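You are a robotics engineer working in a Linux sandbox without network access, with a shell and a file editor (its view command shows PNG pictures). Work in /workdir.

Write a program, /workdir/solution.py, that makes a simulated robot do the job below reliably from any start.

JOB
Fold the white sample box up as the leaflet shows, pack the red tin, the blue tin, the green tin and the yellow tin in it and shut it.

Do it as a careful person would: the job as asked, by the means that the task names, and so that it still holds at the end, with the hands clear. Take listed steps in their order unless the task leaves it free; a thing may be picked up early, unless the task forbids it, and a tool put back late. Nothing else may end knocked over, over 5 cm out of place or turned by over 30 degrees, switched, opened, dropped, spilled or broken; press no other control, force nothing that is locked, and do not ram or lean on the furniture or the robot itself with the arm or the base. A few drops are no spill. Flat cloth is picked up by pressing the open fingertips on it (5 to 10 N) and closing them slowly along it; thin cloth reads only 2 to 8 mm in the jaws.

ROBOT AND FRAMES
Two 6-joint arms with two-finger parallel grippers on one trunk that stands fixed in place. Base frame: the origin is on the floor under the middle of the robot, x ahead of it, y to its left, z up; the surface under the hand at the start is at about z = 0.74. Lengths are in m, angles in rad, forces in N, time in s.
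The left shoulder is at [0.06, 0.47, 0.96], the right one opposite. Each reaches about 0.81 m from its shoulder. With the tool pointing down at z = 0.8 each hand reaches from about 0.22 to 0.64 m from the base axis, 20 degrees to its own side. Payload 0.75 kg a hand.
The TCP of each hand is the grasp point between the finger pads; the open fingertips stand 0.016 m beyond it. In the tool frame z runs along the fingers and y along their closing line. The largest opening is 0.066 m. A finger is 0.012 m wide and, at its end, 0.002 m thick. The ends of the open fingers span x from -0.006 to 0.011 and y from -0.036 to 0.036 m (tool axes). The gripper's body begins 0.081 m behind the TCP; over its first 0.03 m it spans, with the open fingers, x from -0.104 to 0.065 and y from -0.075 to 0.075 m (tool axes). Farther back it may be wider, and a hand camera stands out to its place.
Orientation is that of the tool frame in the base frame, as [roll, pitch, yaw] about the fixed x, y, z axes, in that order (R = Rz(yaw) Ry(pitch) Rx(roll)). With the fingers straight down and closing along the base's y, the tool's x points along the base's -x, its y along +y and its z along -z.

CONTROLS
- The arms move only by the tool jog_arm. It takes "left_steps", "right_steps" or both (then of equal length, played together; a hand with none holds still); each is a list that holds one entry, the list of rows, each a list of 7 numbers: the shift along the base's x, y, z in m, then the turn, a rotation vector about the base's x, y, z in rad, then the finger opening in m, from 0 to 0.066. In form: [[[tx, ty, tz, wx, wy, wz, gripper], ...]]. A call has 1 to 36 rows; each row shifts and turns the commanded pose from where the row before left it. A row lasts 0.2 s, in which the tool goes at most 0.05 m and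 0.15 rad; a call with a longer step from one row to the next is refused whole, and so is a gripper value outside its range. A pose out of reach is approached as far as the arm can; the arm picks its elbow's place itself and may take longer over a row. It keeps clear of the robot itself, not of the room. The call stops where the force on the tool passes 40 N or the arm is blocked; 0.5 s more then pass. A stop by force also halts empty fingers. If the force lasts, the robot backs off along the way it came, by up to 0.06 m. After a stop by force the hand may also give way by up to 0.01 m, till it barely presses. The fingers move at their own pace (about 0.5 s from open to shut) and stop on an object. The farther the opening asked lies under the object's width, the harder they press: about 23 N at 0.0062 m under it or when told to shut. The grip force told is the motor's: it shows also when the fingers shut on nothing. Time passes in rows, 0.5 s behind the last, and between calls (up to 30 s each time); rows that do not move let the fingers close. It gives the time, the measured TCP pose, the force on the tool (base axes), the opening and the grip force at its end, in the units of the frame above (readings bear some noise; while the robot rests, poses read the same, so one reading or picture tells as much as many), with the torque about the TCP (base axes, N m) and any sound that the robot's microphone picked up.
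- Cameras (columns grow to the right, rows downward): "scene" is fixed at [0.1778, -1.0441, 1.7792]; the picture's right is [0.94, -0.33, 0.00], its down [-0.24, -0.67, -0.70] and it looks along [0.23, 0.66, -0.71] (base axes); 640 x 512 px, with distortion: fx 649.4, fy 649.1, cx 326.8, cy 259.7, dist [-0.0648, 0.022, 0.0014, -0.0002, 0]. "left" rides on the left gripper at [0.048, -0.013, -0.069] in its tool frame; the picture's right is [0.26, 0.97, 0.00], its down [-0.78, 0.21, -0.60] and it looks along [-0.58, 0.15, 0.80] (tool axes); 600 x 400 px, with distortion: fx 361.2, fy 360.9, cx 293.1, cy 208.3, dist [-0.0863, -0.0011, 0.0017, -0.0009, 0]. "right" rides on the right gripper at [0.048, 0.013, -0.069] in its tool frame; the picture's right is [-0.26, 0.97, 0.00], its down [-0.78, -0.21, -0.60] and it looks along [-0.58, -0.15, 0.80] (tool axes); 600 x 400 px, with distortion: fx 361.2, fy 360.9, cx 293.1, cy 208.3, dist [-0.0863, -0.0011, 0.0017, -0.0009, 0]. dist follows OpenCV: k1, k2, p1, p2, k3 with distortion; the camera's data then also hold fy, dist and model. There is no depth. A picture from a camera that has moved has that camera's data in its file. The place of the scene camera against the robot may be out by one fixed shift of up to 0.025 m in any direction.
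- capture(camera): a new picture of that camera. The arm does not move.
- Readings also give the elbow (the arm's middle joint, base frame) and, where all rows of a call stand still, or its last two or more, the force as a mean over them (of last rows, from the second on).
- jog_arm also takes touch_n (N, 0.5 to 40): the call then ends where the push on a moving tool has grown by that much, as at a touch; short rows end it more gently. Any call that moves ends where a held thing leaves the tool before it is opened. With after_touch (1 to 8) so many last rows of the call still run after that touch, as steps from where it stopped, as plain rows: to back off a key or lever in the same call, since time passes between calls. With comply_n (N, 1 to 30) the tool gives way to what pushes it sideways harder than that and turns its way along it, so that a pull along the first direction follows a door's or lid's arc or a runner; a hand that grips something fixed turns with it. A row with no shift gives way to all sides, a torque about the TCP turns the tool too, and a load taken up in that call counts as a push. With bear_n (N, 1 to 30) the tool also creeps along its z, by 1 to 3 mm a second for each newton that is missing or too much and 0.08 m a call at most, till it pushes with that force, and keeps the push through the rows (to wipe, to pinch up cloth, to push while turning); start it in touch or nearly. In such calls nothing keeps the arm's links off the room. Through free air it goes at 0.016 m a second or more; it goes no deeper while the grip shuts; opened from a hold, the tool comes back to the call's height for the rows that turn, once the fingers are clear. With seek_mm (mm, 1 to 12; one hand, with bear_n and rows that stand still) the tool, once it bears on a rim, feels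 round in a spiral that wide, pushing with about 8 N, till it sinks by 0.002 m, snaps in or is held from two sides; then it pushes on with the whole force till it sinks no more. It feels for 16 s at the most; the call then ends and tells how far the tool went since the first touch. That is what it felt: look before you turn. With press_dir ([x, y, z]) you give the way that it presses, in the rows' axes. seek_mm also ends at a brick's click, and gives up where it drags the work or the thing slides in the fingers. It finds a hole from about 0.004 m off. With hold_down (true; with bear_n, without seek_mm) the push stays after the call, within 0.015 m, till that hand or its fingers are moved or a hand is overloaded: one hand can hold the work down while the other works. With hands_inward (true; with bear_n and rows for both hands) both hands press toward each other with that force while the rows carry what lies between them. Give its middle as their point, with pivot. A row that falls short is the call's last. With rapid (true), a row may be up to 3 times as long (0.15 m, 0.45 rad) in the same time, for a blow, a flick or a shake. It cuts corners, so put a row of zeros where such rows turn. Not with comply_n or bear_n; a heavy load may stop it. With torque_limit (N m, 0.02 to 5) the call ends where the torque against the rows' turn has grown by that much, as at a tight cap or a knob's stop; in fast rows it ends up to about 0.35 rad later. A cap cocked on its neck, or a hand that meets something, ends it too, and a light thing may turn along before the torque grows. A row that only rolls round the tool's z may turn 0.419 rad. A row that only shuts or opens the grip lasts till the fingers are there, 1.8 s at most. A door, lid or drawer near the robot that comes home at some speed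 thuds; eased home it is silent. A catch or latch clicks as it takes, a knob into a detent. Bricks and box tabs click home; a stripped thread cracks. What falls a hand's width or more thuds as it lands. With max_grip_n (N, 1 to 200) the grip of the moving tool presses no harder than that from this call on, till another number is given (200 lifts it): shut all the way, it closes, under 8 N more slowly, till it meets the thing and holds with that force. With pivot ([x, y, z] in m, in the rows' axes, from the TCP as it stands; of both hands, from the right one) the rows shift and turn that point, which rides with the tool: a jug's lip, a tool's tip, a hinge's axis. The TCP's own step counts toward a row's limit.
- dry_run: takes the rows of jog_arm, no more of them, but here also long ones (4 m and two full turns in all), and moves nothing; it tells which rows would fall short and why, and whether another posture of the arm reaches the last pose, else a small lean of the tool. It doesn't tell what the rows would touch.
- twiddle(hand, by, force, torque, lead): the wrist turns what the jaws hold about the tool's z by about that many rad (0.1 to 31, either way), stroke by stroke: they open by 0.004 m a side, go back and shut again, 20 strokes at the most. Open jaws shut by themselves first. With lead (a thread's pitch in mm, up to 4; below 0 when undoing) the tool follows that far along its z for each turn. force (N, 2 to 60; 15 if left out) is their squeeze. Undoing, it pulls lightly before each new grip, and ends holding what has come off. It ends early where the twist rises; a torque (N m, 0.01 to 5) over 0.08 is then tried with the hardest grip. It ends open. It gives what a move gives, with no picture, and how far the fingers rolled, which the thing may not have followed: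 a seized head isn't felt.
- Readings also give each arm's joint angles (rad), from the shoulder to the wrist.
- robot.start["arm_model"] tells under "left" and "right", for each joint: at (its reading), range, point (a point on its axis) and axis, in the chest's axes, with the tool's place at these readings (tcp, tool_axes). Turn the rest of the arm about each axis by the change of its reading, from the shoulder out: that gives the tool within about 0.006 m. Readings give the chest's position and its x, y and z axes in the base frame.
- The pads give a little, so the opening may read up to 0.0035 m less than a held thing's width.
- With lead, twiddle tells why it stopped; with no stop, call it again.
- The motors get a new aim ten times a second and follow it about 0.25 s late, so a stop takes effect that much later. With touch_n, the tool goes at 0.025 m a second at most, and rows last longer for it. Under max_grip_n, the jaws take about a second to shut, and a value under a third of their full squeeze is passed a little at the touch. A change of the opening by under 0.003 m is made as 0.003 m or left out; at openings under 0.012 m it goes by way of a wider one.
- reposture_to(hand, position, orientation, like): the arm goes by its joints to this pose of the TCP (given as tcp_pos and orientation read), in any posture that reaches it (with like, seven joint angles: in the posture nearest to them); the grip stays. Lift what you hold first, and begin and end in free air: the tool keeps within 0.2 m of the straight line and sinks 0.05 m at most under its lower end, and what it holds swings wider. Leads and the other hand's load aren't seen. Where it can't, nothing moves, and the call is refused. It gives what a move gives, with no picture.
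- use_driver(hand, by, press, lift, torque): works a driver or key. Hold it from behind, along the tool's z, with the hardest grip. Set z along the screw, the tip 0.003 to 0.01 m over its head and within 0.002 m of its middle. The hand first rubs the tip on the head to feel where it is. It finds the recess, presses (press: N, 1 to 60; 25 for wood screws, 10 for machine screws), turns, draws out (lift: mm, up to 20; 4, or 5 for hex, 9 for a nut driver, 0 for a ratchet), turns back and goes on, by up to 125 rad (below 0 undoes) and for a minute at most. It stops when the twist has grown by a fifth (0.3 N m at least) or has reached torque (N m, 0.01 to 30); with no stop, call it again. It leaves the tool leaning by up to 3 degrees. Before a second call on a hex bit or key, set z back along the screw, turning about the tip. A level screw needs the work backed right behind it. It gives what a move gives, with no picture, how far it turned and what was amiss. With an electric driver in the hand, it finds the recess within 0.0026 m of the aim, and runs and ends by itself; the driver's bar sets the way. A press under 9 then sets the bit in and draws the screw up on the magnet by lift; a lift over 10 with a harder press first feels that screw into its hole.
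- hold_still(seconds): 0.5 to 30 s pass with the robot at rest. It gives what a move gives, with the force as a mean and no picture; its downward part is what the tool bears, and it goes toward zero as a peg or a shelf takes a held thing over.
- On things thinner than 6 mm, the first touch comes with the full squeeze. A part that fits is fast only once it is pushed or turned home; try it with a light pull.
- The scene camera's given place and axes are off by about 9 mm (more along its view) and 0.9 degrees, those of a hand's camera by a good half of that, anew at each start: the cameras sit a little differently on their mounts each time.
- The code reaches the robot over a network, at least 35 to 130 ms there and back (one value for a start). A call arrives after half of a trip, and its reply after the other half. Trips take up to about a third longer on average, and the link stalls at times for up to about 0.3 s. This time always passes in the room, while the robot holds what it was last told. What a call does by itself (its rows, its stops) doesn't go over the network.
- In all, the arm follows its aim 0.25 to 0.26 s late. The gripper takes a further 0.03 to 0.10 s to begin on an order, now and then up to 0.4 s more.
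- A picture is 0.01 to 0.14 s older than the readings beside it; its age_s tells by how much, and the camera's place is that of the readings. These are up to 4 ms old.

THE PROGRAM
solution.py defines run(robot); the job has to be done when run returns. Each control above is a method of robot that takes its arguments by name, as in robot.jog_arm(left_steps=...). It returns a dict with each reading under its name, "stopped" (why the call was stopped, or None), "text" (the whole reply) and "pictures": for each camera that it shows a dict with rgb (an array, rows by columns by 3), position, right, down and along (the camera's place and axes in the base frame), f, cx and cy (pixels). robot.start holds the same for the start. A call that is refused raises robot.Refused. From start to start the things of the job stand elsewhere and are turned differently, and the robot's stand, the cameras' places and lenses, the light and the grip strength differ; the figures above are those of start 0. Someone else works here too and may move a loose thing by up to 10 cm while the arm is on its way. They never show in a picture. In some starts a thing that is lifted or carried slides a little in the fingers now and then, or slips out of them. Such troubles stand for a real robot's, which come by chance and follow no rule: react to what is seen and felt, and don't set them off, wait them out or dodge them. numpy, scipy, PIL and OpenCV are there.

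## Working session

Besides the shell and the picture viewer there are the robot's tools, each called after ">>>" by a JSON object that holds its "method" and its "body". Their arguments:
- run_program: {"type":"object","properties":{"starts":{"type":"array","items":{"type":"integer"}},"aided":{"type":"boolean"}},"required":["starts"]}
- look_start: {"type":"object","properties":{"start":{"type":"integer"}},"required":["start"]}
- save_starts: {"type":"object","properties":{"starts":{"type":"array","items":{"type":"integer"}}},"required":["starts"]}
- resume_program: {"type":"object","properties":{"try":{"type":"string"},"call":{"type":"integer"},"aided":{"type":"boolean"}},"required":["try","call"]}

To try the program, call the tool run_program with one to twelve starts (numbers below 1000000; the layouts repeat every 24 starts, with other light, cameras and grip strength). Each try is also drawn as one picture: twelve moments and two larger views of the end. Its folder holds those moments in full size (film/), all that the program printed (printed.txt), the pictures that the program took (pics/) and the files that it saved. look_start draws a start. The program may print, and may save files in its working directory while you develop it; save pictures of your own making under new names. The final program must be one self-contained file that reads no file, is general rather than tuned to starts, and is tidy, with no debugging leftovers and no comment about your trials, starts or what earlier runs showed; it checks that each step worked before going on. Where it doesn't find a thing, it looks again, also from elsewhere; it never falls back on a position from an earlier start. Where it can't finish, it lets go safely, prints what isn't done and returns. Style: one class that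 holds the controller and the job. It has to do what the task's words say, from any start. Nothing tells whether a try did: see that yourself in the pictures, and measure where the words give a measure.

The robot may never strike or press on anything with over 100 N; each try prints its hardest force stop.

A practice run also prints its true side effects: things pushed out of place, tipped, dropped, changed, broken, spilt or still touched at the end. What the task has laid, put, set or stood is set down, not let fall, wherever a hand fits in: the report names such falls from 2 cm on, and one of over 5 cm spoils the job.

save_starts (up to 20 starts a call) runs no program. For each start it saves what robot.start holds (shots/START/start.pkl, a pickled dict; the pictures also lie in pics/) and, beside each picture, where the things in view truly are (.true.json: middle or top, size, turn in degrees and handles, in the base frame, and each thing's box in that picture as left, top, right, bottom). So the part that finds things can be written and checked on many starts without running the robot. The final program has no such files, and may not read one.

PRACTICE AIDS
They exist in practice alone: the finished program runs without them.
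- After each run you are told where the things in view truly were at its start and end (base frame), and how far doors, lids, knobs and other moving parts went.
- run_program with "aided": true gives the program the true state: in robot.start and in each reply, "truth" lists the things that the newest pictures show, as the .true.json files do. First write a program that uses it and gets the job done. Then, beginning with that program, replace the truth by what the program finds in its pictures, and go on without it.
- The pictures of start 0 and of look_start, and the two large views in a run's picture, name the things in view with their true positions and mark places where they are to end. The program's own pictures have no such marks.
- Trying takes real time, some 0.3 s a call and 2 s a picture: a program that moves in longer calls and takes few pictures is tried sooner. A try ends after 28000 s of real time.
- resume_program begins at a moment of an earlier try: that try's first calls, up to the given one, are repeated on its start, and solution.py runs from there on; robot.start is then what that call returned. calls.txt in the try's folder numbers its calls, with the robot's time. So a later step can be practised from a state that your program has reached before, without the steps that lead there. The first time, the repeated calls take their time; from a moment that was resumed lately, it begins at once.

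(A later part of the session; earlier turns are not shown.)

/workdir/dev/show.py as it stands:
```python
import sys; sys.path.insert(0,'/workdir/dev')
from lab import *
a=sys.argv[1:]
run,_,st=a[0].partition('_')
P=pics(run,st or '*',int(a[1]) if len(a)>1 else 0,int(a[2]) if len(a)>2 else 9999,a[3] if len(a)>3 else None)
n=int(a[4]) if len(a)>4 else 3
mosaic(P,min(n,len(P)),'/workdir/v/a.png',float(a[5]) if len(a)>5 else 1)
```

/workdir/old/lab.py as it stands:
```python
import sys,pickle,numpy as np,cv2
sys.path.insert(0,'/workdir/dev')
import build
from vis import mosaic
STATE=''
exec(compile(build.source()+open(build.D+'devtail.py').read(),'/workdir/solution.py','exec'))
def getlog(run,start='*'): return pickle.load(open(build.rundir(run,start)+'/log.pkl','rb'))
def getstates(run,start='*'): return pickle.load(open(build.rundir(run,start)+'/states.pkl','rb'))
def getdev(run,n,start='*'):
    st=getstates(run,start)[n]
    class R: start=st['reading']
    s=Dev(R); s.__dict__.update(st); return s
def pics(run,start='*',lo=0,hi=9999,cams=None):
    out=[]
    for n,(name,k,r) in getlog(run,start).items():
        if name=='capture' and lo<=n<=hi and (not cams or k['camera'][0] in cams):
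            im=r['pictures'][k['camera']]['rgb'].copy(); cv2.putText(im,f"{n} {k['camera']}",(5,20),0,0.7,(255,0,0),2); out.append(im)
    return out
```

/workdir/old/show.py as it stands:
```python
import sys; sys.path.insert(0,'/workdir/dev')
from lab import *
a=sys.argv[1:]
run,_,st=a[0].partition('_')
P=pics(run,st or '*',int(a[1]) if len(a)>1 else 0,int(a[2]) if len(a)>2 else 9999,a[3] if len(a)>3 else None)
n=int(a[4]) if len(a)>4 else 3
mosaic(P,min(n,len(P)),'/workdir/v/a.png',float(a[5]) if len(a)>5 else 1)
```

```bash
cd /workdir; sed -n 301,600p dev/fold.py
```

```text
                     lambda: self.turn_ear if self.angle(name) < 74 else None, name, side, tries=4)

    # ------------------------------------------------------------------ the double front wall

    @staticmethod
    def front_at(angles):
        return dict(zip(FRONT, angles))

    def front_rolled(self):
        return self.angle("front") > 78 and sum(self.angle(name) for name in FRONT) > 150

    def pry_front(self, hand):
        """Lifts the inner wall's edge off the table by the grip of a fingertip's corner."""
        inward = self.box_axes[:, 1]

        def pose(axes, depth, angle, push=0, lift=0):
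            angles = self.front_at((0, 0.55 * angle, 0.45 * angle))
            return (*self.corner_at(self.on("inner", (0, depth - 163, -1.5), angles), axes, inward),
                    self.panel_axes("inner", angles) @ [0, push, lift])

        def path(axes):
            first, last = pose(axes, -6, 0), pose(axes, 1, 70)
            return [self.shifted(first, 0.03 * Z), *self.dwell(first, 0.6), pose(axes, -4, 0, 0, -3),
                    *self.dwell(pose(axes, 1, 0, 10, -4), 1.2), *self.dwell(pose(axes, 1, 8, 10, 4), 0.8),
                    *(pose(axes, 1, angle, 10, 5) for angle in (20, 35, 50)),
                    *self.dwell(pose(axes, 1, 70, 10, 5), 2.4), last, self.shifted(last, -0.025 * inward)]

        lean = self.turn(self.box_axes[:, 0] * np.radians(8))
        self.perform(hand, [lean @ axes for axes in self.around(0, 5, (0, 10))], path, 0.003)
        self.expect(self.front_at((2, 20, 8)))

    def raise_front(self, hand):
        """Gets a fingertip under the lifted edge and pushes the front wall up."""
        inward = self.box_axes[:, 1]
        under = self.on("inner", (0, -149.5, -1.5)) * [1, 1, 0] + (TABLE + 0.003) * Z

        def pose(axes, angles, push=2.5):
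            angles = self.front_at(angles)
            return (*self.finger_at(self.on("inner", (0, -147.5, -1.5), angles), axes, inward, 0.036),
                    push * self.face("inner", angles))

        def path(axes):
            first, last = self.finger_at(under, axes, inward, 0.036), pose(axes, (45, 15, 6), 0)
            return [self.shifted(first, 0.04 * Z - 0.02 * inward),
                    *self.dwell(self.shifted(first, -0.02 * inward), 0.6), first,
                    *(pose(axes, angles) for angles in ((20, 25, 10), (45, 30, 12), (70, 30, 12))),
                    *self.dwell(pose(axes, (88, 32, 12)), 3), pose(axes, (70, 20, 8), 0), last,
                    self.shifted(last, 0.05 * Z)]

        self.perform(hand, [self.box_axes @ self.pointing(90, 40, 90)], path, 0.005)
        self.expect(self.front_at((50, 26, 4)))

    def roll_front(self, hand):
        """Rolls the inner wall over the ears with one finger while the other one backs the front wall."""
        across, inward, _ = self.box_axes.T
        front, *roll = [self.angle(name) for name in FRONT]

        def between(axes, near, far):
            closing = self.unit(far - near)
            return ((near + far) / 2, self.tool_axes(np.cross(closing, across), closing * (axes[:, 1] @ inward)),
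                    np.linalg.norm(far - near))

        def behind(axes, angles, off=0):
            far = self.on("inner", (0, -152.5, -1.5 - off), self.front_at(angles))
            return between(axes, far - 0.04 * self.unit(inward + Z), far)

        def gaping(axes, angle, off):
            near = self.on("front", (0, -104, -1.5 - off), angle)
            return between(axes, near, near + 0.06 * self.unit(inward + 0.84 * Z))

        def astride(axes, angles, height, off):
            total, angles = sum(angles), self.front_at(angles)
            push = self.unit(self.face("inner", angles) * [1, total < 180, 1])
            return (*between(axes, self.on("front", (0, -81.5 - height, -1.5 - off), angles),
                             self.on("inner", (0, -152.5, -1.5), angles)),
                    push * np.interp(total, [140, 180, 220, 260], [3, 5, 4, 0]))

        def approach(axes):
            if sum(roll) > 65:
                first = gaping(axes, min(front, 50), 8)
                return [self.shifted(first, -0.04 * first[1][:, 2]), first, gaping(axes, 70, 2), gaping(axes, 86, 1)]
            first = behind(axes, (front, *roll), 14)
            return [self.shifted(first, 0.03 * Z), first, behind(axes, (max(front, 55), 28, 5)),
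                    behind(axes, (max(front, 72), 32, 6))]

        def path(axes):
            return [*approach(axes),
                    *(astride(axes, angles, height, off) for *angles, height, off in (
                        (85, 42, 8, 30, 4), (86, 60, 10, 26, 3), (86, 78, 12, 22, 2), (86, 95, 14, 20, 2),
                        (87, 97, 28, 18, 1), (88, 96, 42, 17, 1)) if sum(angles[1:]) > min(sum(roll) - 20, 100)),
                    *(self.over_front(axes, *stage) for stage in (
                        (15, 26, 4), (5.5, 26, 3), (5.5, 26, 3), (5.5, 26, 0), (6, 21, -1), (6, 21, -1),
                        (7, 17, -2), (7, 17, -2), (7, 13, -2), (7, 10, 0)))]

        return self.perform(hand, self.around(0, 0, (0, 0)), path, 0.004, "front")

    def over_front(self, axes, height, opening, push):
        """The pose with the fingers straight down on both sides of the front wall, the outer one against it."""
        return (self.at(0, opening / 2 - 83.5, height), self.tool_axes(self.box_axes @ [0, -0.04, -1], axes[:, 1]),
                opening / 1000, -push * Z)

    def rocking(self, axes, height, force):
        """Poses that pinch the front wall and rock along it, so that the card can slip between the fingers."""
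        place, axes = self.over_front(axes, height, 10, 0)[:2]
        return [(place, self.turn(angle * self.box_axes[:, 1]) @ axes, 0, force)
                for angle in (0, 0, 0, 0.12, 0.12, -0.12, -0.12, 0, 0)]

    def squeeze_front(self, hand, axes):
        """Squeezes the rolled wall together, with a new grip lower down while it sticks; returns whether it is."""
        self.work(hand, self.dwell(self.rocking(axes, 7, 0 * Z)[0], 2.4))
        for pull in (2, 4, 6, 8, None):
            width = 1000 * self.reading[hand + "_grip_width"]
            if width < 9.5 or pull is None:
                return width < 9.5
            self.work(hand, [*self.dwell(self.over_front(axes, 4, width + 5, 3), 1.2),
                             *self.dwell(self.rocking(axes, 5, Z)[0], 1),
                             *2 * self.rocking(axes, 5, pull * (0.5 * Z - self.box_axes[:, 1]))])

    def lock_front(self, hand):
        """Squeezes the rolled wall together, then pushes it down with a light grip until its tabs click."""
        if not self.front_rolled():
            axes = self.roll_front(hand)
        else:
            axes = self.perform(hand, self.around(0, 0, (0, 0)), lambda axes: [
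                self.shifted(self.over_front(axes, height, 50, 0), -0.006 * self.box_axes[:, 1]) for height in (60, 7)])
        self.expect(LOCKED if self.squeeze_front(hand, axes) else self.front_at((51, 55, 55)))
        try:
            self.move(hand, self.rocking(axes, 7, -4 * Z)[0], rest=2, max_grip_n=5)
            for push in (8, 11, 14):
                if self.clicks < 2:
                    self.move(hand, *self.rocking(axes, 3, -push * Z))
        finally:
            self.move(hand, *self.dwell(self.over_front(axes, 7, 15, 0), 0.8), self.over_front(axes, 16, 15, 0),
                      max_grip_n=200)
        self.move(hand, *self.dwell((*self.over_front(axes, 16, 10, 0)[:2], 0.03), 0.6))
        self.lift_off(hand)

    def fold_front(self):
        def plan():
            if self.clicks > 1 and self.front_rolled():
                return None
            if self.angle("front") > 30:
                return self.lock_front
            return self.pry_front if self.on("inner", (0, -163, -1.5))[2] < TABLE + 0.009 else self.raise_front

        self.clicks = 0
        self.achieve("the front wall is not locked", "right", (0, 50), FRONT, plan, tries=9)
        self.expect(LOCKED)

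    # ------------------------------------------------------------------ back wall, wings and flap

    @staticmethod
    def lid_at(back, lid, flap=None):
        return {"back": back, "lid": lid} | ({} if flap is None else {"flap": flap})

    def pry_lid(self, hand):
        """Lifts the flat lid by a fingertip on the edge of its flap."""
        def pose(axes, depth, angle, push=0.0, lift=0):
            angles = self.lid_at(0, angle, 0)
            lean = self.turn(self.box_axes[:, 0] * np.radians(-np.interp(angle, [0, 12, 55, 85], [13, 30, 22, 5])))
            return (*self.finger_at(self.on("flap", (0, 300.5 - depth, -1.5), angles), lean @ axes, -Y),
                    self.panel_axes("lid", angles) @ [0, -push, lift])

        def lift(axes):
            return [self.shifted(pose(axes, -6, 0), 0.03 * Z), *self.dwell(pose(axes, -6, 0), 0.6),
                    pose(axes, -4, 0, 0, -3), *self.dwell(pose(axes, 1, 0, 7, -4), 1), pose(axes, 1, 2, 7, 1),
                    pose(axes, 1, 6, 5, 1)]

        axes = self.perform(hand, self.around(0, 0, (0, 10)), lift, 0.003)
        self.work(hand, [*(pose(axes, 2, angle, 2, 1) for angle in (12, 25, 45, 65)),
                         *self.dwell(pose(axes, 2, 85, 2, 1), 3.6), pose(axes, 0, 85), pose(axes, -25, 80)], 0.008)
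        self.expect(self.lid_at(0, 40))

    def pull_lid(self, hand):
        """Pinches the lid from its end and pulls the back wall off the table by it."""
        now = self.angle("back"), self.angle("lid")

        def pose(axes, back, lid, opening=0.0, pull=0, y=262):
            angles = self.lid_at(back, lid)
            lid_axes = self.panel_axes("lid", angles)
            return (self.on("lid", (0, y, 0), angles), lid_axes @ self.panel_axes("lid").T @ axes, opening,
                    pull * lid_axes[:, 1])

        def path(axes):
            return [pose(axes, *now, OPEN, 0, 320), pose(axes, *now, OPEN), *self.dwell(pose(axes, *now), 0.8),
                    pose(axes, 5, 50, 0, 4), pose(axes, 25, 48, 0, 5), pose(axes, 45, 40, 0, 5),
                    *self.dwell(pose(axes, 65, 30, 0, 6), 3.6), pose(axes, 55, 25), pose(axes, 35, 27),
                    *self.dwell(pose(axes, 35, 27, 0.05), 0.8), pose(axes, 35, 27, 0.05, 0, 320)]

        self.perform(hand, [self.tool_axes(-self.panel_axes("lid")[:, 1], self.face("lid"))], path, 0.008, "back")
        self.expect(self.lid_at(30, 33))

    def push_back(self, hand):
        """Slides the shut fingers down behind the lid and pushes the back wall upright."""
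        now = self.angle("back")
        axes = self.box_axes @ self.pointing(-90, 38, 180)

        def pose(name, y, back, lid, off=5, push=0):
            angles = self.lid_at(back, lid)
            return self.on(name, (0, y, -off), angles), axes, 0, push * self.face(name, angles)

        self.travel(hand, *pose("lid", 325, now, self.angle("lid"), 40)[:3])
        self.work(hand, [pose("lid", 255, now, self.angle("lid"), 15), pose("lid", 220, now, 80 - now),
                         pose("lid", 140, now, 80 - now, 8), pose("back", 120, now, 0, 12),
                         pose("back", 114, now + 10, 0, 7, 3), pose("back", 112, 70, 0, 5, 4),
                         *self.dwell(pose("back", 110, 90, 0, 5, 6), 4.6), pose("back", 112, 70, 0),
                         (self.at(0, 170, 50), axes), (self.at(0, 260, 90), axes)], 0.008)
        self.expect(self.lid_at(45, 25))

    def fold_back(self):
        def plan():
            if self.angle("back") + self.angle("lid") < 20:
                return self.pry_lid
            return self.pull_lid if self.angle("back") < 18 else self.push_back if self.angle("back") < 38 else None

        self.achieve("the back wall is not folded up", "left", (0, 12), ("back", "lid", "flap"), plan, tries=8)

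    def twist(self, hand, name, point, bent, rest, lean=0):
        """Pinches a wing or the flap from the lid's end and turns it to the angles bent, then back to those of rest."""
        start = {panel: self.angle(panel) for panel in bent}

        def pose(axes, angles, opening=0.001):
            share = (angles[name] - start[name]) / (bent[name] - start[name])
            turn = self.panel_axes(name, angles) @ self.turn(Z * np.radians(lean) * share) @ self.panel_axes(name).T
            return self.on(name, point, angles), turn @ axes, opening

        def turning(axes, first, last, count):
            return [pose(axes, {panel: first[panel] + (last[panel] - first[panel]) * k / count for panel in first})
                    for k in range(1, count + 1)]

        def path(axes):
            first, last = pose(axes, start, 0.05), pose(axes, rest, 0.03)
            return [self.shifted(first, -0.035 * axes[:, 2]), *self.dwell(first, 0.4),
                    *self.dwell(pose(axes, start), 0.8), *turning(axes, start, bent, 9),
                    *self.dwell(pose(axes, bent), 3), *turning(axes, bent, rest, 4), *self.dwell(last, 0.8),
                    self.shifted(last, -0.045 * last[1][:, 2])]

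        self.perform(hand, [self.tool_axes(-self.panel_axes(name)[:, 1], self.face(name))], path, 0.008, "back")
        self.expect(rest)

    def clip_wing(self, hand, name, sign):
        """Squeezes a half-folded wing flat onto the lid, so that it springs back to square."""
        now, upright = self.angle(name), {"lid": 82 - self.angle("back")}

        def pose(axes, wing, inset, off=0, lid=upright):
            angles = lid | {name: wing}
            near = self.on("lid", (sign * (87.2 - inset), 240, -1.5 - off), angles)
            far = self.on(name, (sign * 109, 240, -1.5 - off), angles)
            down, closing = -self.panel_axes("lid", angles)[:, 1], self.unit(far - near)
            inward = sign * np.cross(down, closing)
            tool = self.tool_axes(down + 0.29 * inward, closing * axes[1, 1])
            return ((near + far) / 2 - CORNER * tool[:, 0] * np.sign(tool[:, 0] @ inward), tool,
                    np.linalg.norm(far - near))

        def path(axes):
            first, flat = pose(axes, now, 8, 12, {}), pose(axes, 175, 22)[:2]
            away = self.shifted(first, -0.03 * first[1][:, 2])
            return [away, first, pose(axes, now, 8, 0, {}), pose(axes, now, 8),
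                    *(pose(axes, wing, np.interp(wing, [now, 150], [8, 22])) for wing in np.linspace(now, 165, 9)[1:]),
                    *self.dwell((*flat, 0), 4), *self.dwell((*flat, 0.02), 0.6),
                    *(pose(axes, wing, 18, 6) for wing in (140, 115, 90)), away]

        self.perform(hand, self.around(0, 0, (0, 0)), path, 0.006, "back")
        self.expect({name: 95, "lid": 32})

    def twist_wing(self, hand, name, sign):
        self.twist(hand, name, (sign * 108, 244, 0), {name: 130}, {name: 74}, -20 * sign)

    def fold_wing(self, which):
        name = "wing " + which

        def plan():
            return self.twist_wing if self.angle(name) < 55 else self.clip_wing if self.angle(name) < 88 else None

        self.achieve(f"the lid's {which} wing is not folded", "left", (0, 12), ("back", "lid", name), plan,
                     name, -SIDE[which])

    def twist_flap(self, hand):
        self.twist(hand, "flap", (-58, 284, 0), self.lid_at(17, 0, 123), self.lid_at(32, 22, 66))

    def fold_flap(self):
        self.achieve("the lid's flap is not folded", "left", (0, 12), ("back", "lid", "flap"),
                     lambda: self.twist_flap if self.angle("flap") < 45 else None)
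```

```bash
cd /workdir; cat dev/see.py
```

```text
    # ------------------------------------------------------------------ the box's shape

    def build_blank(self):
        """Lists the panels, and sample points along their edges."""
        def mirrored(outline):
            return [(-x, y) for x, y in outline[::-1]]

        self.names, self.parents, self.creases, self.outlines = [], [], [], []
        for name, parent, (x, y), (ax, ay), outline in BLANK:
            if name.endswith("*"):
                kinds = ((" right", x, ay, outline), (" left", -x, -ay, mirrored(outline)))
            else:
                kinds = (("", x, ay, outline + mirrored(outline)),)
            for suffix, crease_x, axis_y, corners in kinds:
                self.parents.append(self.names.index(parent.replace("*", suffix)) if parent else None)
                self.names.append(name.replace("*", suffix))
                self.creases.append((np.array([crease_x, y, 0]) / 1000, np.array([ax, axis_y, 0.0]) if parent else Z))
                self.outlines.append(np.array(corners, np.float32) / 1000)
        self.carries = np.eye(len(self.names), dtype=bool)
        for panel in range(len(self.names) - 1, 0, -1):
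            self.carries[self.parents[panel]] |= self.carries[panel]
        inner = self.names.index("inner")
        solid = list(enumerate(self.outlines)) + [(inner, np.float32(tab) / 1000) for tab in (TAB, mirrored(TAB))]
        holes = [(0, np.float32(slot) / 1000) for slot in (SLOT, mirrored(SLOT))]
        samples = []
        for number, (panel, corners) in enumerate(solid + holes):
            for a, b in zip(corners, np.roll(corners, -1, 0)):
                count = max(int(np.linalg.norm(b - a) / 0.004), 1)
                out = self.unit([b[1] - a[1], a[0] - b[0]])
                for share in (np.arange(count) + 0.5) / count:
                    point = a + share * (b - a)
                    beside = [other for other, shape in solid if number < len(solid)
                              and cv2.pointPolygonTest(shape, tuple(point + 0.0005 * out), False) > 0]
                    if not beside:
                        samples += [[*point, face * CARD / 2, *out, 0, panel, panel] for face in (1, -1)]
                    elif panel not in beside:
                        samples.append([*point, -CARD / 2, *out, 0, panel, beside[0]])
        samples = np.array(samples)
        self.edge_point, self.edge_out = samples[:, :3], samples[:, 3:6]
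        self.edge_panel, self.edge_beside = samples[:, 6:].T.astype(int)
        grid = np.stack(np.meshgrid(np.arange(-0.12, 0.13, 0.015), np.arange(-0.155, 0.3, 0.015), 0), -1).reshape(-1, 3)
        owner, inside = np.nonzero([self.outside(panel, grid) < 0 for panel in range(len(self.names))])
        outer = self.edge_point[:, 2] < 0
        self.card_point = np.r_[self.edge_point[outer] * [1, 1, 0], grid[inside]]
        self.card_panel = np.r_[self.edge_panel[outer], owner]

    def panels(self, fold=None):
        """Origin and axes that take each panel from the flat blank to its place, for one set of angles or many.

        The floor's angle turns the whole box.
        """
        fold = self.fold if fold is None else fold
        turns = Rotation.from_rotvec((fold[..., None] * np.array(self.creases)[:, 1]).reshape(-1, 3))
        turns = turns.as_matrix().reshape(*fold.shape, 3, 3)
        origins, axes = [self.box_place + 0 * fold[..., :1]], [self.box_axes @ turns[..., 0, :, :]]
        for panel, parent in list(enumerate(self.parents))[1:]:
            axes.append(axes[parent] @ turns[..., panel, :, :])
            origins.append(origins[parent] + (axes[parent] - axes[panel]) @ self.creases[panel][0])
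        return np.stack(origins, -2), np.stack(axes, -3)

    def outside(self, panel, points):
        """How far points in a panel's plane lie outside its outline; negative within."""
        corners = self.outlines[panel]
        along = np.roll(corners, -1, 0) - corners
        normals = self.unit(np.c_[along[:, 1], -along[:, 0]])
        return (points[..., :2] @ normals.T - (corners * normals).sum(1)).max(-1)

    def at(self, x, y, z):
        """A point given in mm from the middle of the box's floor, z from the table."""
        return self.box_place + self.box_axes @ (np.array([x, y, z]) / 1000 - Z * CARD / 2)

    def in_box(self, point):
        """A point of the room in mm from the middle of the box's floor."""
        return (point - self.box_place) @ self.box_axes * 1000

    def folded(self, angles):
        """The creases' angles with those of some panels, given by name in degrees, replaced."""
        fold = self.fold.copy()
        for name, degrees in angles.items():
            fold[self.names.index(name)] = np.radians(degrees)
        return fold

    def panel_pose(self, name, degrees):
        """Origin and axes of a panel with its own crease, or with those named, folded by so many degrees."""
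        angles = degrees if isinstance(degrees, dict) else {} if degrees is None else {name: degrees}
        return [part[self.names.index(name)] for part in self.panels(self.folded(angles))]

    def on(self, name, point, degrees=None):
        """Where a point of a panel lies that is given in mm as on the flat blank."""
        origin, axes = self.panel_pose(name, degrees)
        return origin + axes @ np.array(point) / 1000

    def panel_axes(self, name, degrees=None):
        return self.panel_pose(name, degrees)[1]

    def face(self, name, degrees=None):
        """The way that a panel's inside faces."""
        return self.panel_axes(name, degrees)[:, 2]

    def angle(self, name):
        return np.degrees(self.fold[self.names.index(name)])

    def expect(self, angles):
        self.fold = self.folded(angles)

    def box_yaw(self):
        return np.arctan2(self.box_axes[1, 0], self.box_axes[0, 0])

    # ------------------------------------------------------------------ pictures

    @staticmethod
    def project(view, points):
        """Pixels of points in the room."""
        place, axes = view["pose"]
        local = (points - place) @ axes
        x, y = (local[..., k] / np.maximum(local[..., 2], 1e-4) for k in (0, 1))
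        k1, k2, p1, p2, _ = view["dist"]
        x, y = np.clip(x, -1.3, 1.3), np.clip(y, -1.0, 1.0)
        r2 = x * x + y * y
        gain = 1 + k1 * r2 + k2 * r2 * r2
        return np.stack([(x * gain + 2 * p1 * x * y + p2 * (r2 + 2 * x * x)) * view["f"] + view["cx"],
                         (y * gain + 2 * p2 * x * y + p1 * (r2 + 2 * y * y)) * view["fy"] + view["cy"]], -1)

    @staticmethod
    def pick(image, pixels, beyond=0):
        """Values of an image at an array of pixels (rows of lists of them)."""
        pixels = pixels.astype(np.float32)
        return cv2.remap(image, pixels[..., 0], pixels[..., 1], cv2.INTER_LINEAR, borderValue=beyond)

    def snap(self, hand):
        return self.make_view(hand, self.call("capture", camera=hand)["pictures"][hand])

    def make_view(self, hand, picture):
        """A hand camera's picture with its true pose, how white and how like card it is, and what the hands hide."""
        view = dict(picture, hand=hand, q=self.joints(hand), pose=self.camera(hand),
                    opening=self.reading[hand + "_grip_width"])
        rgb = picture["rgb"].astype(np.float32)
        white = cv2.GaussianBlur(rgb.min(2), (0, 0), 0.7)
        white /= np.percentile(white, 97)
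        rgb = cv2.GaussianBlur(rgb, (0, 0), 0.7)
        bright = rgb[white > 0.6]
        rgb /= np.median(bright[np.argsort(bright[:, 0] / bright[:, 2])[:len(bright) // 5]], axis=0)
        rgb /= np.percentile(rgb.min(2), 97)
        pale = np.minimum(rgb[..., 2] / (rgb[..., 0] + 0.01), 1.1)
        dark = cv2.morphologyEx(np.uint8(rgb.max(2) < 0.5) & self.hands_mask(view), cv2.MORPH_OPEN, np.ones((7, 7)))
        return dict(view, colour=rgb, white=white, pale=pale, card=np.sqrt(rgb.min(2)) * pale ** 2,
                    hidden=cv2.dilate(dark, np.ones((11, 11))))

    def hands_mask(self, view):
        """Roughly where the hands and the other forearm show in a view."""
        other = OTHER[view["hand"]]
        place, axes = self.tip(view["hand"], view["q"])
        own = self.hand_points((place, axes * [1.4, 1, 1]), view["opening"] - 0.008)[0]
        fingers, body = self.hand_points(self.tip(other), self.grip[other])
        forearm = np.linspace(*self.links(other, self.joints(other))[:2], 7)[:, None] + 0.06 * np.r_[[X, Y, Z, -X, -Y, -Z]]
        mask = np.zeros(view["rgb"].shape[:2], np.uint8)
        for part in (own[::2], own[1::2], fingers[::2], fingers[1::2], body[::3], body[1::3], body[2::3], *forearm):
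            part = part[(part - view["pose"][0]) @ view["pose"][1][:, 2] > 0.005]
            if len(part):
                cv2.fillConvexPoly(mask, cv2.convexHull(np.int32(self.project(view, part))), 1)
        return cv2.dilate(mask, np.ones((25, 25)))

    def edges(self, view, chosen=slice(None), fold=None, shift=0 * Z):
        """Chosen points on the box's edges in a view; fold and shift may hold many sets of angles and shifts.

        Returns their places and pixels, the ways in which the card ends, if they show, and if its cut face does.
        """
        fold = self.fold if fold is None else fold
        origins, axes = self.panels(fold)
        origins, eye = origins + shift[..., None, :], view["pose"][0]
        panel, beside, flat = self.edge_panel[chosen], self.edge_beside[chosen], self.edge_point[chosen]
        own = axes[..., panel, :, :]
        points = origins[..., panel, :] + np.einsum("...ij,...j->...i", own, flat)
        out, normal = np.einsum("...ij,...j->...i", own, self.edge_out[chosen]), own[..., 2] * np.sign(flat[:, 2:])
        cut, face = ((self.unit(eye - points) * way).sum(-1) for way in (out, normal))
        bent = np.abs(fold[..., np.maximum(panel, beside)]) * (panel != beside)
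        points = points + out * np.minimum(bent, 1.6)[..., None] * CARD / 8  # a crease bulges
        outline = (bent > 0.7) & (((eye - origins) * axes[..., 2]).sum(-1) > 0)[..., beside]
        lit = (bent > 1.1) & (normal[..., 2] > 0.8)  # a face turned up is brighter than the wall under it
        shows = np.where(panel == beside, (face > 0.2) | (cut > 0.5), (face > 0.1) & (outline | lit))
        faint = np.where(panel == beside, cut < 0.3, outline)  # such an edge does not show against other card
        for other in range(len(self.names)):
            origin, frame = origins[..., other, None, :], axes[..., other, :, :]
            near, far = np.broadcast_arrays((eye - origin) @ frame, (points - origin) @ frame)
            depth = near[..., 2] / (near[..., 2] - far[..., 2] + 1e-12)
            met = shows & (depth > 0) & (depth < 1 + faint) & (panel != other) & (beside != other)
            shows[met] = self.outside(other, near[met] + (far[met] - near[met]) * depth[met, None]) > 0.001
        pixels = self.project(view, points)
        across = self.unit(self.project(view, points + 1e-4 * np.cross(normal, out)) - pixels)[..., ::-1] * [1, -1]
        off = self.project(view, points + 1e-4 * np.where(cut[..., None] > 0.3, -normal, out)) - pixels
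        shows &= np.all((pixels > 4) & (pixels < np.array(view["hidden"].shape[::-1]) - 5), axis=-1)
        shows[shows] = view["hidden"][tuple(np.int32(pixels[shows] + 0.5).T[::-1])] == 0
        return points, pixels, across * np.sign((off * across).sum(-1, keepdims=True)), shows, cut > 0.7

    def match_edges(self, view, image, reach, chosen=slice(None)):
        """Pairs the edge points that show with the nearest ends of card in one of a view's images.

        Returns their places, panels, the pixels found, the ways across the edges, and whether each was found.
        """
        points, pixels, across, shows, _ = self.edges(view, chosen)
        offsets = np.arange(-reach - 2, reach + 2.01, 0.5)
        spots = pixels[:, None] + offsets[:, None] * across[:, None]
        profile = np.mean([self.pick(view[image], spots + aside * across[:, None, ::-1] * [1, -1])
                           for aside in (-2, 0, 2)], axis=0)[shows]
        clear = (self.pick(view["hidden"], spots, 1) == 0)[shows]
        offsets, drop = offsets[2:-2], (profile[:, :-4] - profile[:, 4:]) * clear[:, 4:]
        peak = (drop >= np.roll(drop, 1, 1)) & (drop > np.roll(drop, -1, 1)) & (np.abs(offsets) <= reach)
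        merit = (peak & (drop > 0.04)) * np.minimum(drop, 0.15) * np.exp(-0.5 * (offsets / reach) ** 2)
        best = merit.argmax(1)
        before, here, after = (drop[np.arange(len(best)), best + k] for k in (-1, 0, 1))
        offset = offsets[best] + np.clip(0.25 * (before - after) / (before - 2 * here + after - 1e-9), -1, 1)
        return (points[shows], self.edge_panel[chosen][shows], pixels[shows] + offset[:, None] * across[shows],
                across[shows], merit.max(1) > 0)

    def edge_misses(self, view, points, panel, found, across):
        """By how many pixels edge points miss, and how that changes with the camera, the box and its creases."""
        origins, axes = self.panels()
        pixels = self.project(view, points)
        slope = np.stack([((self.project(view, points + 1e-5 * way) - pixels) * across).sum(1) / 1e-5
                          for way in (X, Y, Z)], 1)
        box = [slope, np.cross(points - self.box_place, slope)]
        for k, (point, axis) in list(enumerate(self.creases))[1:]:
            lever = points - origins[k] - axes[k] @ point
            box.append(np.cross(lever, slope) @ (axes[k] @ axis) * self.carries[k, panel])
        return (((pixels - found) * across).sum(1), -np.c_[slope, np.cross(points - view["pose"][0], slope)],
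                np.column_stack(box))

    def fit_box(self, views, image, reaches, shift, lift, bend=0, slack=0, chosen=slice(None)):
        """Fits the box's pose and creases, and the cameras' poses, to some views.

        shift, lift and bend say how far the box may have slid, risen and folded (m, m, rad per crease), slack how
        far a camera may lie off (m). Returns for each panel how many of its edge points show, and how many agree.
        """
        size = 5 + len(self.names)
        spread = np.r_[shift, shift, lift, lift * 8, lift * 8, shift * 8, np.broadcast_to(bend, self.fold.shape)[1:],
                       np.tile(np.repeat([slack, 5 * slack], 3), len(views))] + 1e-7
        total = np.zeros(len(spread))
        for view, astray in zip(views, total[size:].reshape(-1, 2, 3)):
            place, axes = self.camera(view["hand"], view["q"])
            astray[:] = view["pose"][0] - place, self.turn_vector(view["pose"][1] @ axes.T)
        for reach in reaches:
            parts = []
            for number, view in enumerate(views):
                *match, good = self.match_edges(view, image, reach, chosen)
                miss, camera, box = self.edge_misses(view, *match)
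                parts.append((match[1], good, miss, np.c_[box, np.kron(np.eye(len(views))[number], camera)]))
            panel, good, miss, jacobian = map(np.concatenate, zip(*parts))
            step = np.zeros(len(spread))
            for scale in np.maximum(reach / np.array([2.0, 3.0, 4.0, 5.0]), 0.8):
                weight = good * 0.2 / scale ** 2 / (1 + ((miss + jacobian @ step) / scale) ** 2) ** 2
                step = -np.linalg.solve(jacobian.T @ (weight[:, None] * jacobian) + np.diag(spread ** -2.0),
                                        jacobian.T @ (weight * miss) + total / spread ** 2)
            total += step
            self.box_place, self.box_axes = self.box_place + step[:3], self.turn(step[3:6]) @ self.box_axes
            self.fold = self.fold + np.r_[0, step[6:size]]
            for view, (move, twist) in zip(views, step[size:].reshape(-1, 2, 3)):
                view["pose"] = (view["pose"][0] + move, self.turn(twist) @ view["pose"][1])
        agrees = good & (np.abs(miss + jacobian @ step) < 1.2)
        return [np.bincount(panel, count, len(self.names)) for count in (None, agrees)]

    @staticmethod
    def edge_evidence(view):
        """How surely each pixel lies where card ends, for each of 16 directions, and on a thin brown cut face."""
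        x, y = np.meshgrid(np.arange(-7, 8.0), np.arange(-7, 8.0))
        drops = []
        for angle in np.arange(16) * np.pi / 8:
            across, along = x * np.cos(angle) + y * np.sin(angle), y * np.cos(angle) - x * np.sin(angle)
            kernel = -across * np.exp(-0.5 * (across ** 2 + (along / 2.5) ** 2))
            drops.append(cv2.filter2D(view["card"], -1, 2 * kernel / np.abs(kernel).sum()))
        drops = np.array(drops)
        beside_card = cv2.dilate(cv2.blur(view["card"], (3, 3)), np.ones((7, 7))) > 0.45
        brown = cv2.morphologyEx(cv2.blur(view["pale"], (3, 3)), cv2.MORPH_BLACKHAT, np.ones((11, 11)))
        return np.clip(np.r_[drops * (drops > 0.85 * drops.max(0)) * beside_card, [1.5 * brown]] / 0.12 - 0.25, 0, 1)

    def support(self, view, chosen, folds, shifts, blur):
        """How well a view bears out the chosen edge points for each of many sets of angles and shifts."""
        evidence = np.array([cv2.dilate(layer, np.ones((blur, blur))) for layer in view["evidence"]])
        scores = []
        for part in np.array_split(np.arange(len(folds)), len(folds) * len(chosen) // 30000 + 1):
            _, pixels, across, shows, cut = self.edges(view, chosen, folds[part], shifts[part])
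            column, row = np.int32(pixels[shows] + 0.5).T
            direction = np.int32(np.round(np.arctan2(*across[shows].T[::-1]) * 8 / np.pi))
            found = evidence[direction % 16, row, column] * np.where(cut[shows], evidence[16, row, column], 1)
            scores.append(np.bincount(np.nonzero(shows)[0], found - 0.4, len(part)))
        return np.concatenate(scores)

    def search(self, views, chosen, ranges, blur=3):
        """Tries all combinations of some creases' angles (degrees) and shifts "x" and "y" (mm), and takes the best."""
        grids = np.meshgrid(*(np.arange(low, high + 0.1, step) for low, high, step in ranges.values()))
        folds, shifts = np.tile(self.fold, (grids[0].size, 1)), np.zeros((grids[0].size, 3))
        for name, grid in zip(ranges, grids):
            if name in self.names:
                folds[:, self.names.index(name)] = np.radians(grid.ravel())
            else:
                shifts[:, "xy".index(name)] = grid.ravel() / 1000
        for every, kept in ((7, 60), (1, 1)):
            support = sum(self.support(view, np.flatnonzero(chosen)[::every], folds, shifts, blur) for view in views)
            best = np.argsort(5 * np.abs(folds - self.fold).sum(1) - every * support)[:kept]
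            folds, shifts = folds[best], shifts[best]
        self.box_place, self.box_axes = self.box_place + shifts[0], self.box_axes @ self.turn(Z * folds[0, 0])
        self.fold = np.r_[0, folds[0, 1:]]

    def carried(self, names):
        """Which panels move with those named."""
        return self.carries[[self.names.index(name) for name in names]].any(0)

    def refit(self, views, touched, far):
        """Fits the box to some views: its place, near or far from where it was, and the creases that were touched."""
        firm = ~self.carried(touched)[self.edge_panel]
        self.box_place, self.box_axes = np.r_[self.box_place[:2], TABLE + CARD / 2], self.turn(Z * self.box_yaw())
        for view in views:
            view["pose"] = self.camera(view["hand"], view["q"])
        if far:
            self.expect(dict.fromkeys(touched, 0))
            self.search(views, firm, {"x": (-120, 120, 8), "y": (-120, 120, 8), "floor": (-45, 45, 3)}, 11)
        self.search(views, firm, {"x": (-15, 15, 3), "y": (-15, 15, 3), "floor": (-6, 6, 1.2)})
        self.fit_box(views, "card", (6, 4, 3), 0.01, 0.0005, 0.01, 0.001, firm)
        for ranges in CREASE_SEARCHES:
            if set(ranges) & set(touched):
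                later = [name for name in touched if self.names.index(name) > self.names.index([*ranges][-1])]
                self.search(views, ~self.carried(later)[self.edge_panel], ranges)
        bend = np.where([name in touched for name in self.names], 0.25, 0.05)
        return self.fit_box(views, "card", (6, 4, 3, 2, 2), 0.005, 0.0005, bend, 0.001)

    def recognise(self, views):
        """Fits the box to some views, ever more freely, and keeps the best fit; returns whether that is a good one."""
        best = before = (0, self.box_place, self.box_axes, self.fold)
        for view in views:
            view["evidence"] = self.edge_evidence(view)
        for touched, far in dict.fromkeys([((), False), (self.touched, False), (self.touched, True)]):
            if far and best[0]:
                break
            _, self.box_place, self.box_axes, self.fold = before
            for handicap in (20, 35):
                showing, agreeing = self.refit(views, touched, far)
                merit = agreeing.sum() - 0.7 * showing.sum() - handicap
                if merit > best[0]:
                    best = merit, self.box_place, self.box_axes, self.fold
                amiss = tuple(itertools.compress(self.names, agreeing + 8 < 0.5 * showing))
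                if "floor" in amiss or set(amiss) <= set(self.touched):
                    break
                touched, far = touched + amiss, False
        _, self.box_place, self.box_axes, self.fold = best
        return best[0] > 0

    def find_blank(self, view, yaws):
        """Searches the whole table for the flat blank; returns how well its shape matches."""
        cell = 0.004
        xs, ys = np.meshgrid(np.arange(-0.1, 1.0, cell), np.arange(-0.55, 0.6, cell))
        pixels = self.project(view, np.stack([xs, ys, np.full_like(xs, TABLE + CARD)], -1))
        seen = self.pick(view["hidden"], pixels, 1) == 0
        pale = self.pick(view["pale"], pixels)
        bright = seen & (self.pick(view["white"], pixels) > 0.5)
        if bright.sum() < 500:
            return 0.0
        limit = cv2.threshold(np.uint8(pale[bright] * 200), 0, 1, cv2.THRESH_OTSU)[0] / 200
        evidence = np.float32(np.where(bright & (pale > limit), 1, -1) * seen)
        best = (0.0,)
        for yaw in yaws:
            shape = np.zeros((171, 171), np.uint8)
            for outline in self.outlines:
                corners = outline @ self.turn(Z * yaw)[:2, :2].T / cell + 85
                cv2.fillPoly(shape, [np.round(corners * 16).astype(np.int32)], 1, shift=4)
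            pattern = 2 * np.float32(shape) - cv2.dilate(shape, np.ones((9, 9)))
            _, score, _, (column, row) = cv2.minMaxLoc(cv2.matchTemplate(evidence, pattern, cv2.TM_CCORR))
            best = max(best, (score / np.abs(pattern).sum(), xs[0, column + 85], ys[row + 85, 0], yaw))
        if best[0] > 0:
            self.box_place = np.array([best[1], best[2], TABLE + CARD / 2])
            self.box_axes = self.turn(Z * best[3])
        return best[0]

    def find_cloth(self, views):
        """Places beyond the blank that all views show blue, and how far each lies from the blank."""
        xs, ys = np.meshgrid(np.arange(0.45, 0.8, 0.004), np.arange(-0.15, 0.25, 0.004))
        places = np.stack([xs, ys, np.full_like(xs, TABLE + CARD)], -1)
        blue, seen = np.zeros((2, *xs.shape))
        for view in views:
            colours = self.pick(cv2.GaussianBlur(view["colour"], (0, 0), 1.3), self.project(view, places))
            lit = colours.max(2) > 0.3
            blue += lit & (colours[..., 2] > 1.4 * colours[..., 0])
            seen += lit
        places = places[(blue > 1) & (blue > 0.75 * seen)]
        flat = self.in_box(places) / 1000
        return places, np.min([self.outside(panel, flat) for panel in range(len(self.names))], axis=0)

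    # ------------------------------------------------------------------ calibration

    def fit_mount(self, hand, views):
        """Finds the camera's place on the hand from the outline of the open fingers."""
        shade = np.max([view["rgb"].max(2) for view in views], axis=0).astype(np.float32)
        shade = cv2.GaussianBlur(shade / np.percentile(shade, 80), (0, 0), 0.7)
        points, along = [], []
        for side in (1, -1):
            y = views[0]["opening"] / 2 - 0.0002
            for start, way, lengths, sense in (([0.0087, y + 0.003, TIP[2]], [0.195, 0.454, -1], (0.002, 0.022), 1),
                                               ([-0.0008, y, TIP[2]], [-0.377, 0.107, -1], (0.002, 0.022), -1),
                                               ([-0.0008, y, TIP[2]], X, (0.002, 0.0075), 1)):
                for length in np.linspace(*lengths, 8):
                    points.append((start + length * np.array(way)) * [1, side, 1])
                    along.append(np.array(way) * [1, side, 1] * side * sense)
        points, along = np.array(points), np.array(along)
        lens = dict(views[0], pose=(CAMERA_PLACE[hand], self.turn(CAMERA_TURN[hand])))

        def outline(shift):
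            here = self.project(lens, points - shift)
            return here, self.unit(self.project(lens, points + 1e-5 * along - shift) - here)[..., ::-1] * [1, -1]

        shifts = np.array(list(itertools.product(np.arange(-0.021, 0.022, 0.0015), repeat=3)))
        here, across = outline(shifts[:, None])
        contrast = self.pick(shade, here + 7 * across).clip(0, 0.7) - self.pick(shade, here - 7 * across, 1)
        shift = shifts[contrast.sum(1).argmax()]
        for reach in (12, 7, 4):
            here, across = outline(shift)
            offsets = np.arange(-reach - 3, reach + 3, 0.25)
            profile = self.pick(shade, here[:, None] + offsets[:, None] * across[:, None], 1)
            found = here + offsets[12 + (profile[:, 16:-8] - profile[:, 8:-16]).argmax(1), None] * across
            shift = least_squares(lambda s: ((outline(s)[0] - found) * across).sum(1), shift,
                                  loss="soft_l1", f_scale=reach / 8, x_scale=0.001).x
        return shift

    def sight_blank(self, view, turn):
        """Finds the flat blank in a view, where it was or turned by up to so many degrees; notes its edges there."""
        view["pose"] = self.camera(view["hand"], view["q"])
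        yaws, upper = self.box_yaw() + np.radians(np.arange(-turn, turn, 3)), self.edge_point[:, 2] > 0
        for search in (False, True):
            if search and self.find_blank(view, yaws) < 0.1:
                break
            showing, agreeing = self.fit_box([view], "white", (20, 14, 9, 6, 4, 3, 2), 0.05, 0.02, chosen=upper)
            if agreeing.sum() > max(80, 0.72 * showing.sum()):
                points, _, found, across, good = self.match_edges(view, "white", 2, upper)
                view["marks"] = (points[good] - self.box_place) @ self.box_axes, found[good], across[good]
                return True
        return False

    def fit_arms(self, views, mounts):
        """Finds both arms' true geometry and the blank's pose; returns each view's share of edge points that fit."""
        size = len(ARM_SPREAD)
        centre = np.zeros((2, size))
        centre[:, 11:14] = mounts
        spread = ARM_SPREAD.copy()
        spread[11:14] = 0.0003
        levers = np.array([TIP - CAMERA_PLACE[hand] for hand in HANDS])

        def misses(values):
            arms, (x, y, yaw) = values[3:3 + 2 * size].reshape(2, size), values[:3]
            plays = values[3 + 2 * size:].reshape(-1, 6)
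            prior = arms - centre
            prior[:, 11:14] += np.cross(arms[:, 14:17], levers)
            parts = []
            for view, play in zip(views, plays):
                points, found, across = view["marks"]
                pose = self.camera(view["hand"], view["q"] + play, arms[HANDS.index(view["hand"])])
                pixels = self.project(dict(view, pose=pose), points @ self.turn(Z * yaw).T + [x, y, TABLE + CARD / 2])
                parts.append(((pixels - found) * across).sum(1) / 1.5)
            return parts + [(prior / spread).ravel(), (plays / np.repeat([0.001, 0.003], 3)).ravel()]

        guess = np.r_[self.box_place[:2], self.box_yaw(), centre.ravel(), np.zeros(6 * len(views))]
        values = least_squares(lambda v: np.concatenate(misses(v)), guess, x_scale=0.01, max_nfev=10, ftol=1e-4).x
        self.calibration = dict(zip(HANDS, values[3:3 + 2 * size].reshape(2, size)))
        self.box_place = np.array([*values[:2], TABLE + CARD / 2])
        self.box_axes = self.turn(Z * values[2])
        return [np.mean(np.abs(part) < 0.7) for part in misses(values)[:len(views)]]

    def calibrate(self, views):
        """Calibrates the arms on those views of the flat blank that agree; returns whether they are enough."""
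        mounts = [self.fit_mount(hand, [view for view in views if view["hand"] == hand]) for hand in HANDS]
        for hand, mount in zip(HANDS, mounts):
            if not self.calibration[hand].any():
                self.calibration[hand][11:14] = mount
        for _ in range(2):
            box, good = (self.box_place, self.box_axes), []
            for view in views:
                if self.sight_blank(view, 18):
                    good.append(view)
                self.box_place, self.box_axes = box
            while good and min(shares := self.fit_arms(good, mounts)) < 0.8:
                del good[int(np.argmin(shares))]
        return all(sum(view["hand"] == hand for view in good) > len(views) / 4 for hand in HANDS)
```

```bash
cd /workdir; cat runs/054_start1/printed.txt | cut -c1-200; python3 dev/show.py 54_1 355 372 lr 3 0.7
```

```text
mode 1
264 heard click, click
410 LETGO the red tin is not in its place in the box []
ath>.Unfinished: the red tin is not in its place in the box

During handling of the above exception, another exception occurred:

Traceback (most recent call last): 1996, in run 2010, in exp 1992, in job 1861, in do 1756, in pack_tin
<run_path>.Unfinished: the red tin is not in its place in the box

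 0@0 1@32 2@34 3@94 4@109 5@118 6@142 7@166 8@190 9@200 10@219 11@229 12@271 13@306 14@324 15@342 16@352 17@355
468  box [405, -3, 741] y1 t0 back?=28 beL?=85 lid?=23 sL?=90 wL=99 beR?=85 sR=90 wR?=99 front=89 flap=66 feL=90 inner=98 rim=81 feR=90
== end @468 t=1502
Traceback (most recent call last):
  File "solution.py", line 1998, in run
    finally: print(getattr(s,'marks','')); s.tell(); s.mark('end'); s.save()
                                                                    ~~~~~~^^
  File "solution.py", line 1987, in save
    pickle.dump(s.log,open('log.pkl','wb')); pickle.dump(s.states,open('states.pkl','wb')); open('notes.txt','w').write('\n'.join(s.notes)+'\n')
                                             ~~~~~~~~~~~^^^^^^^^^^^^^^^^^^^^^^^^^^^^^^^^^^
AttributeError: Can't get local object 'exp.<locals>.squeeze'
```

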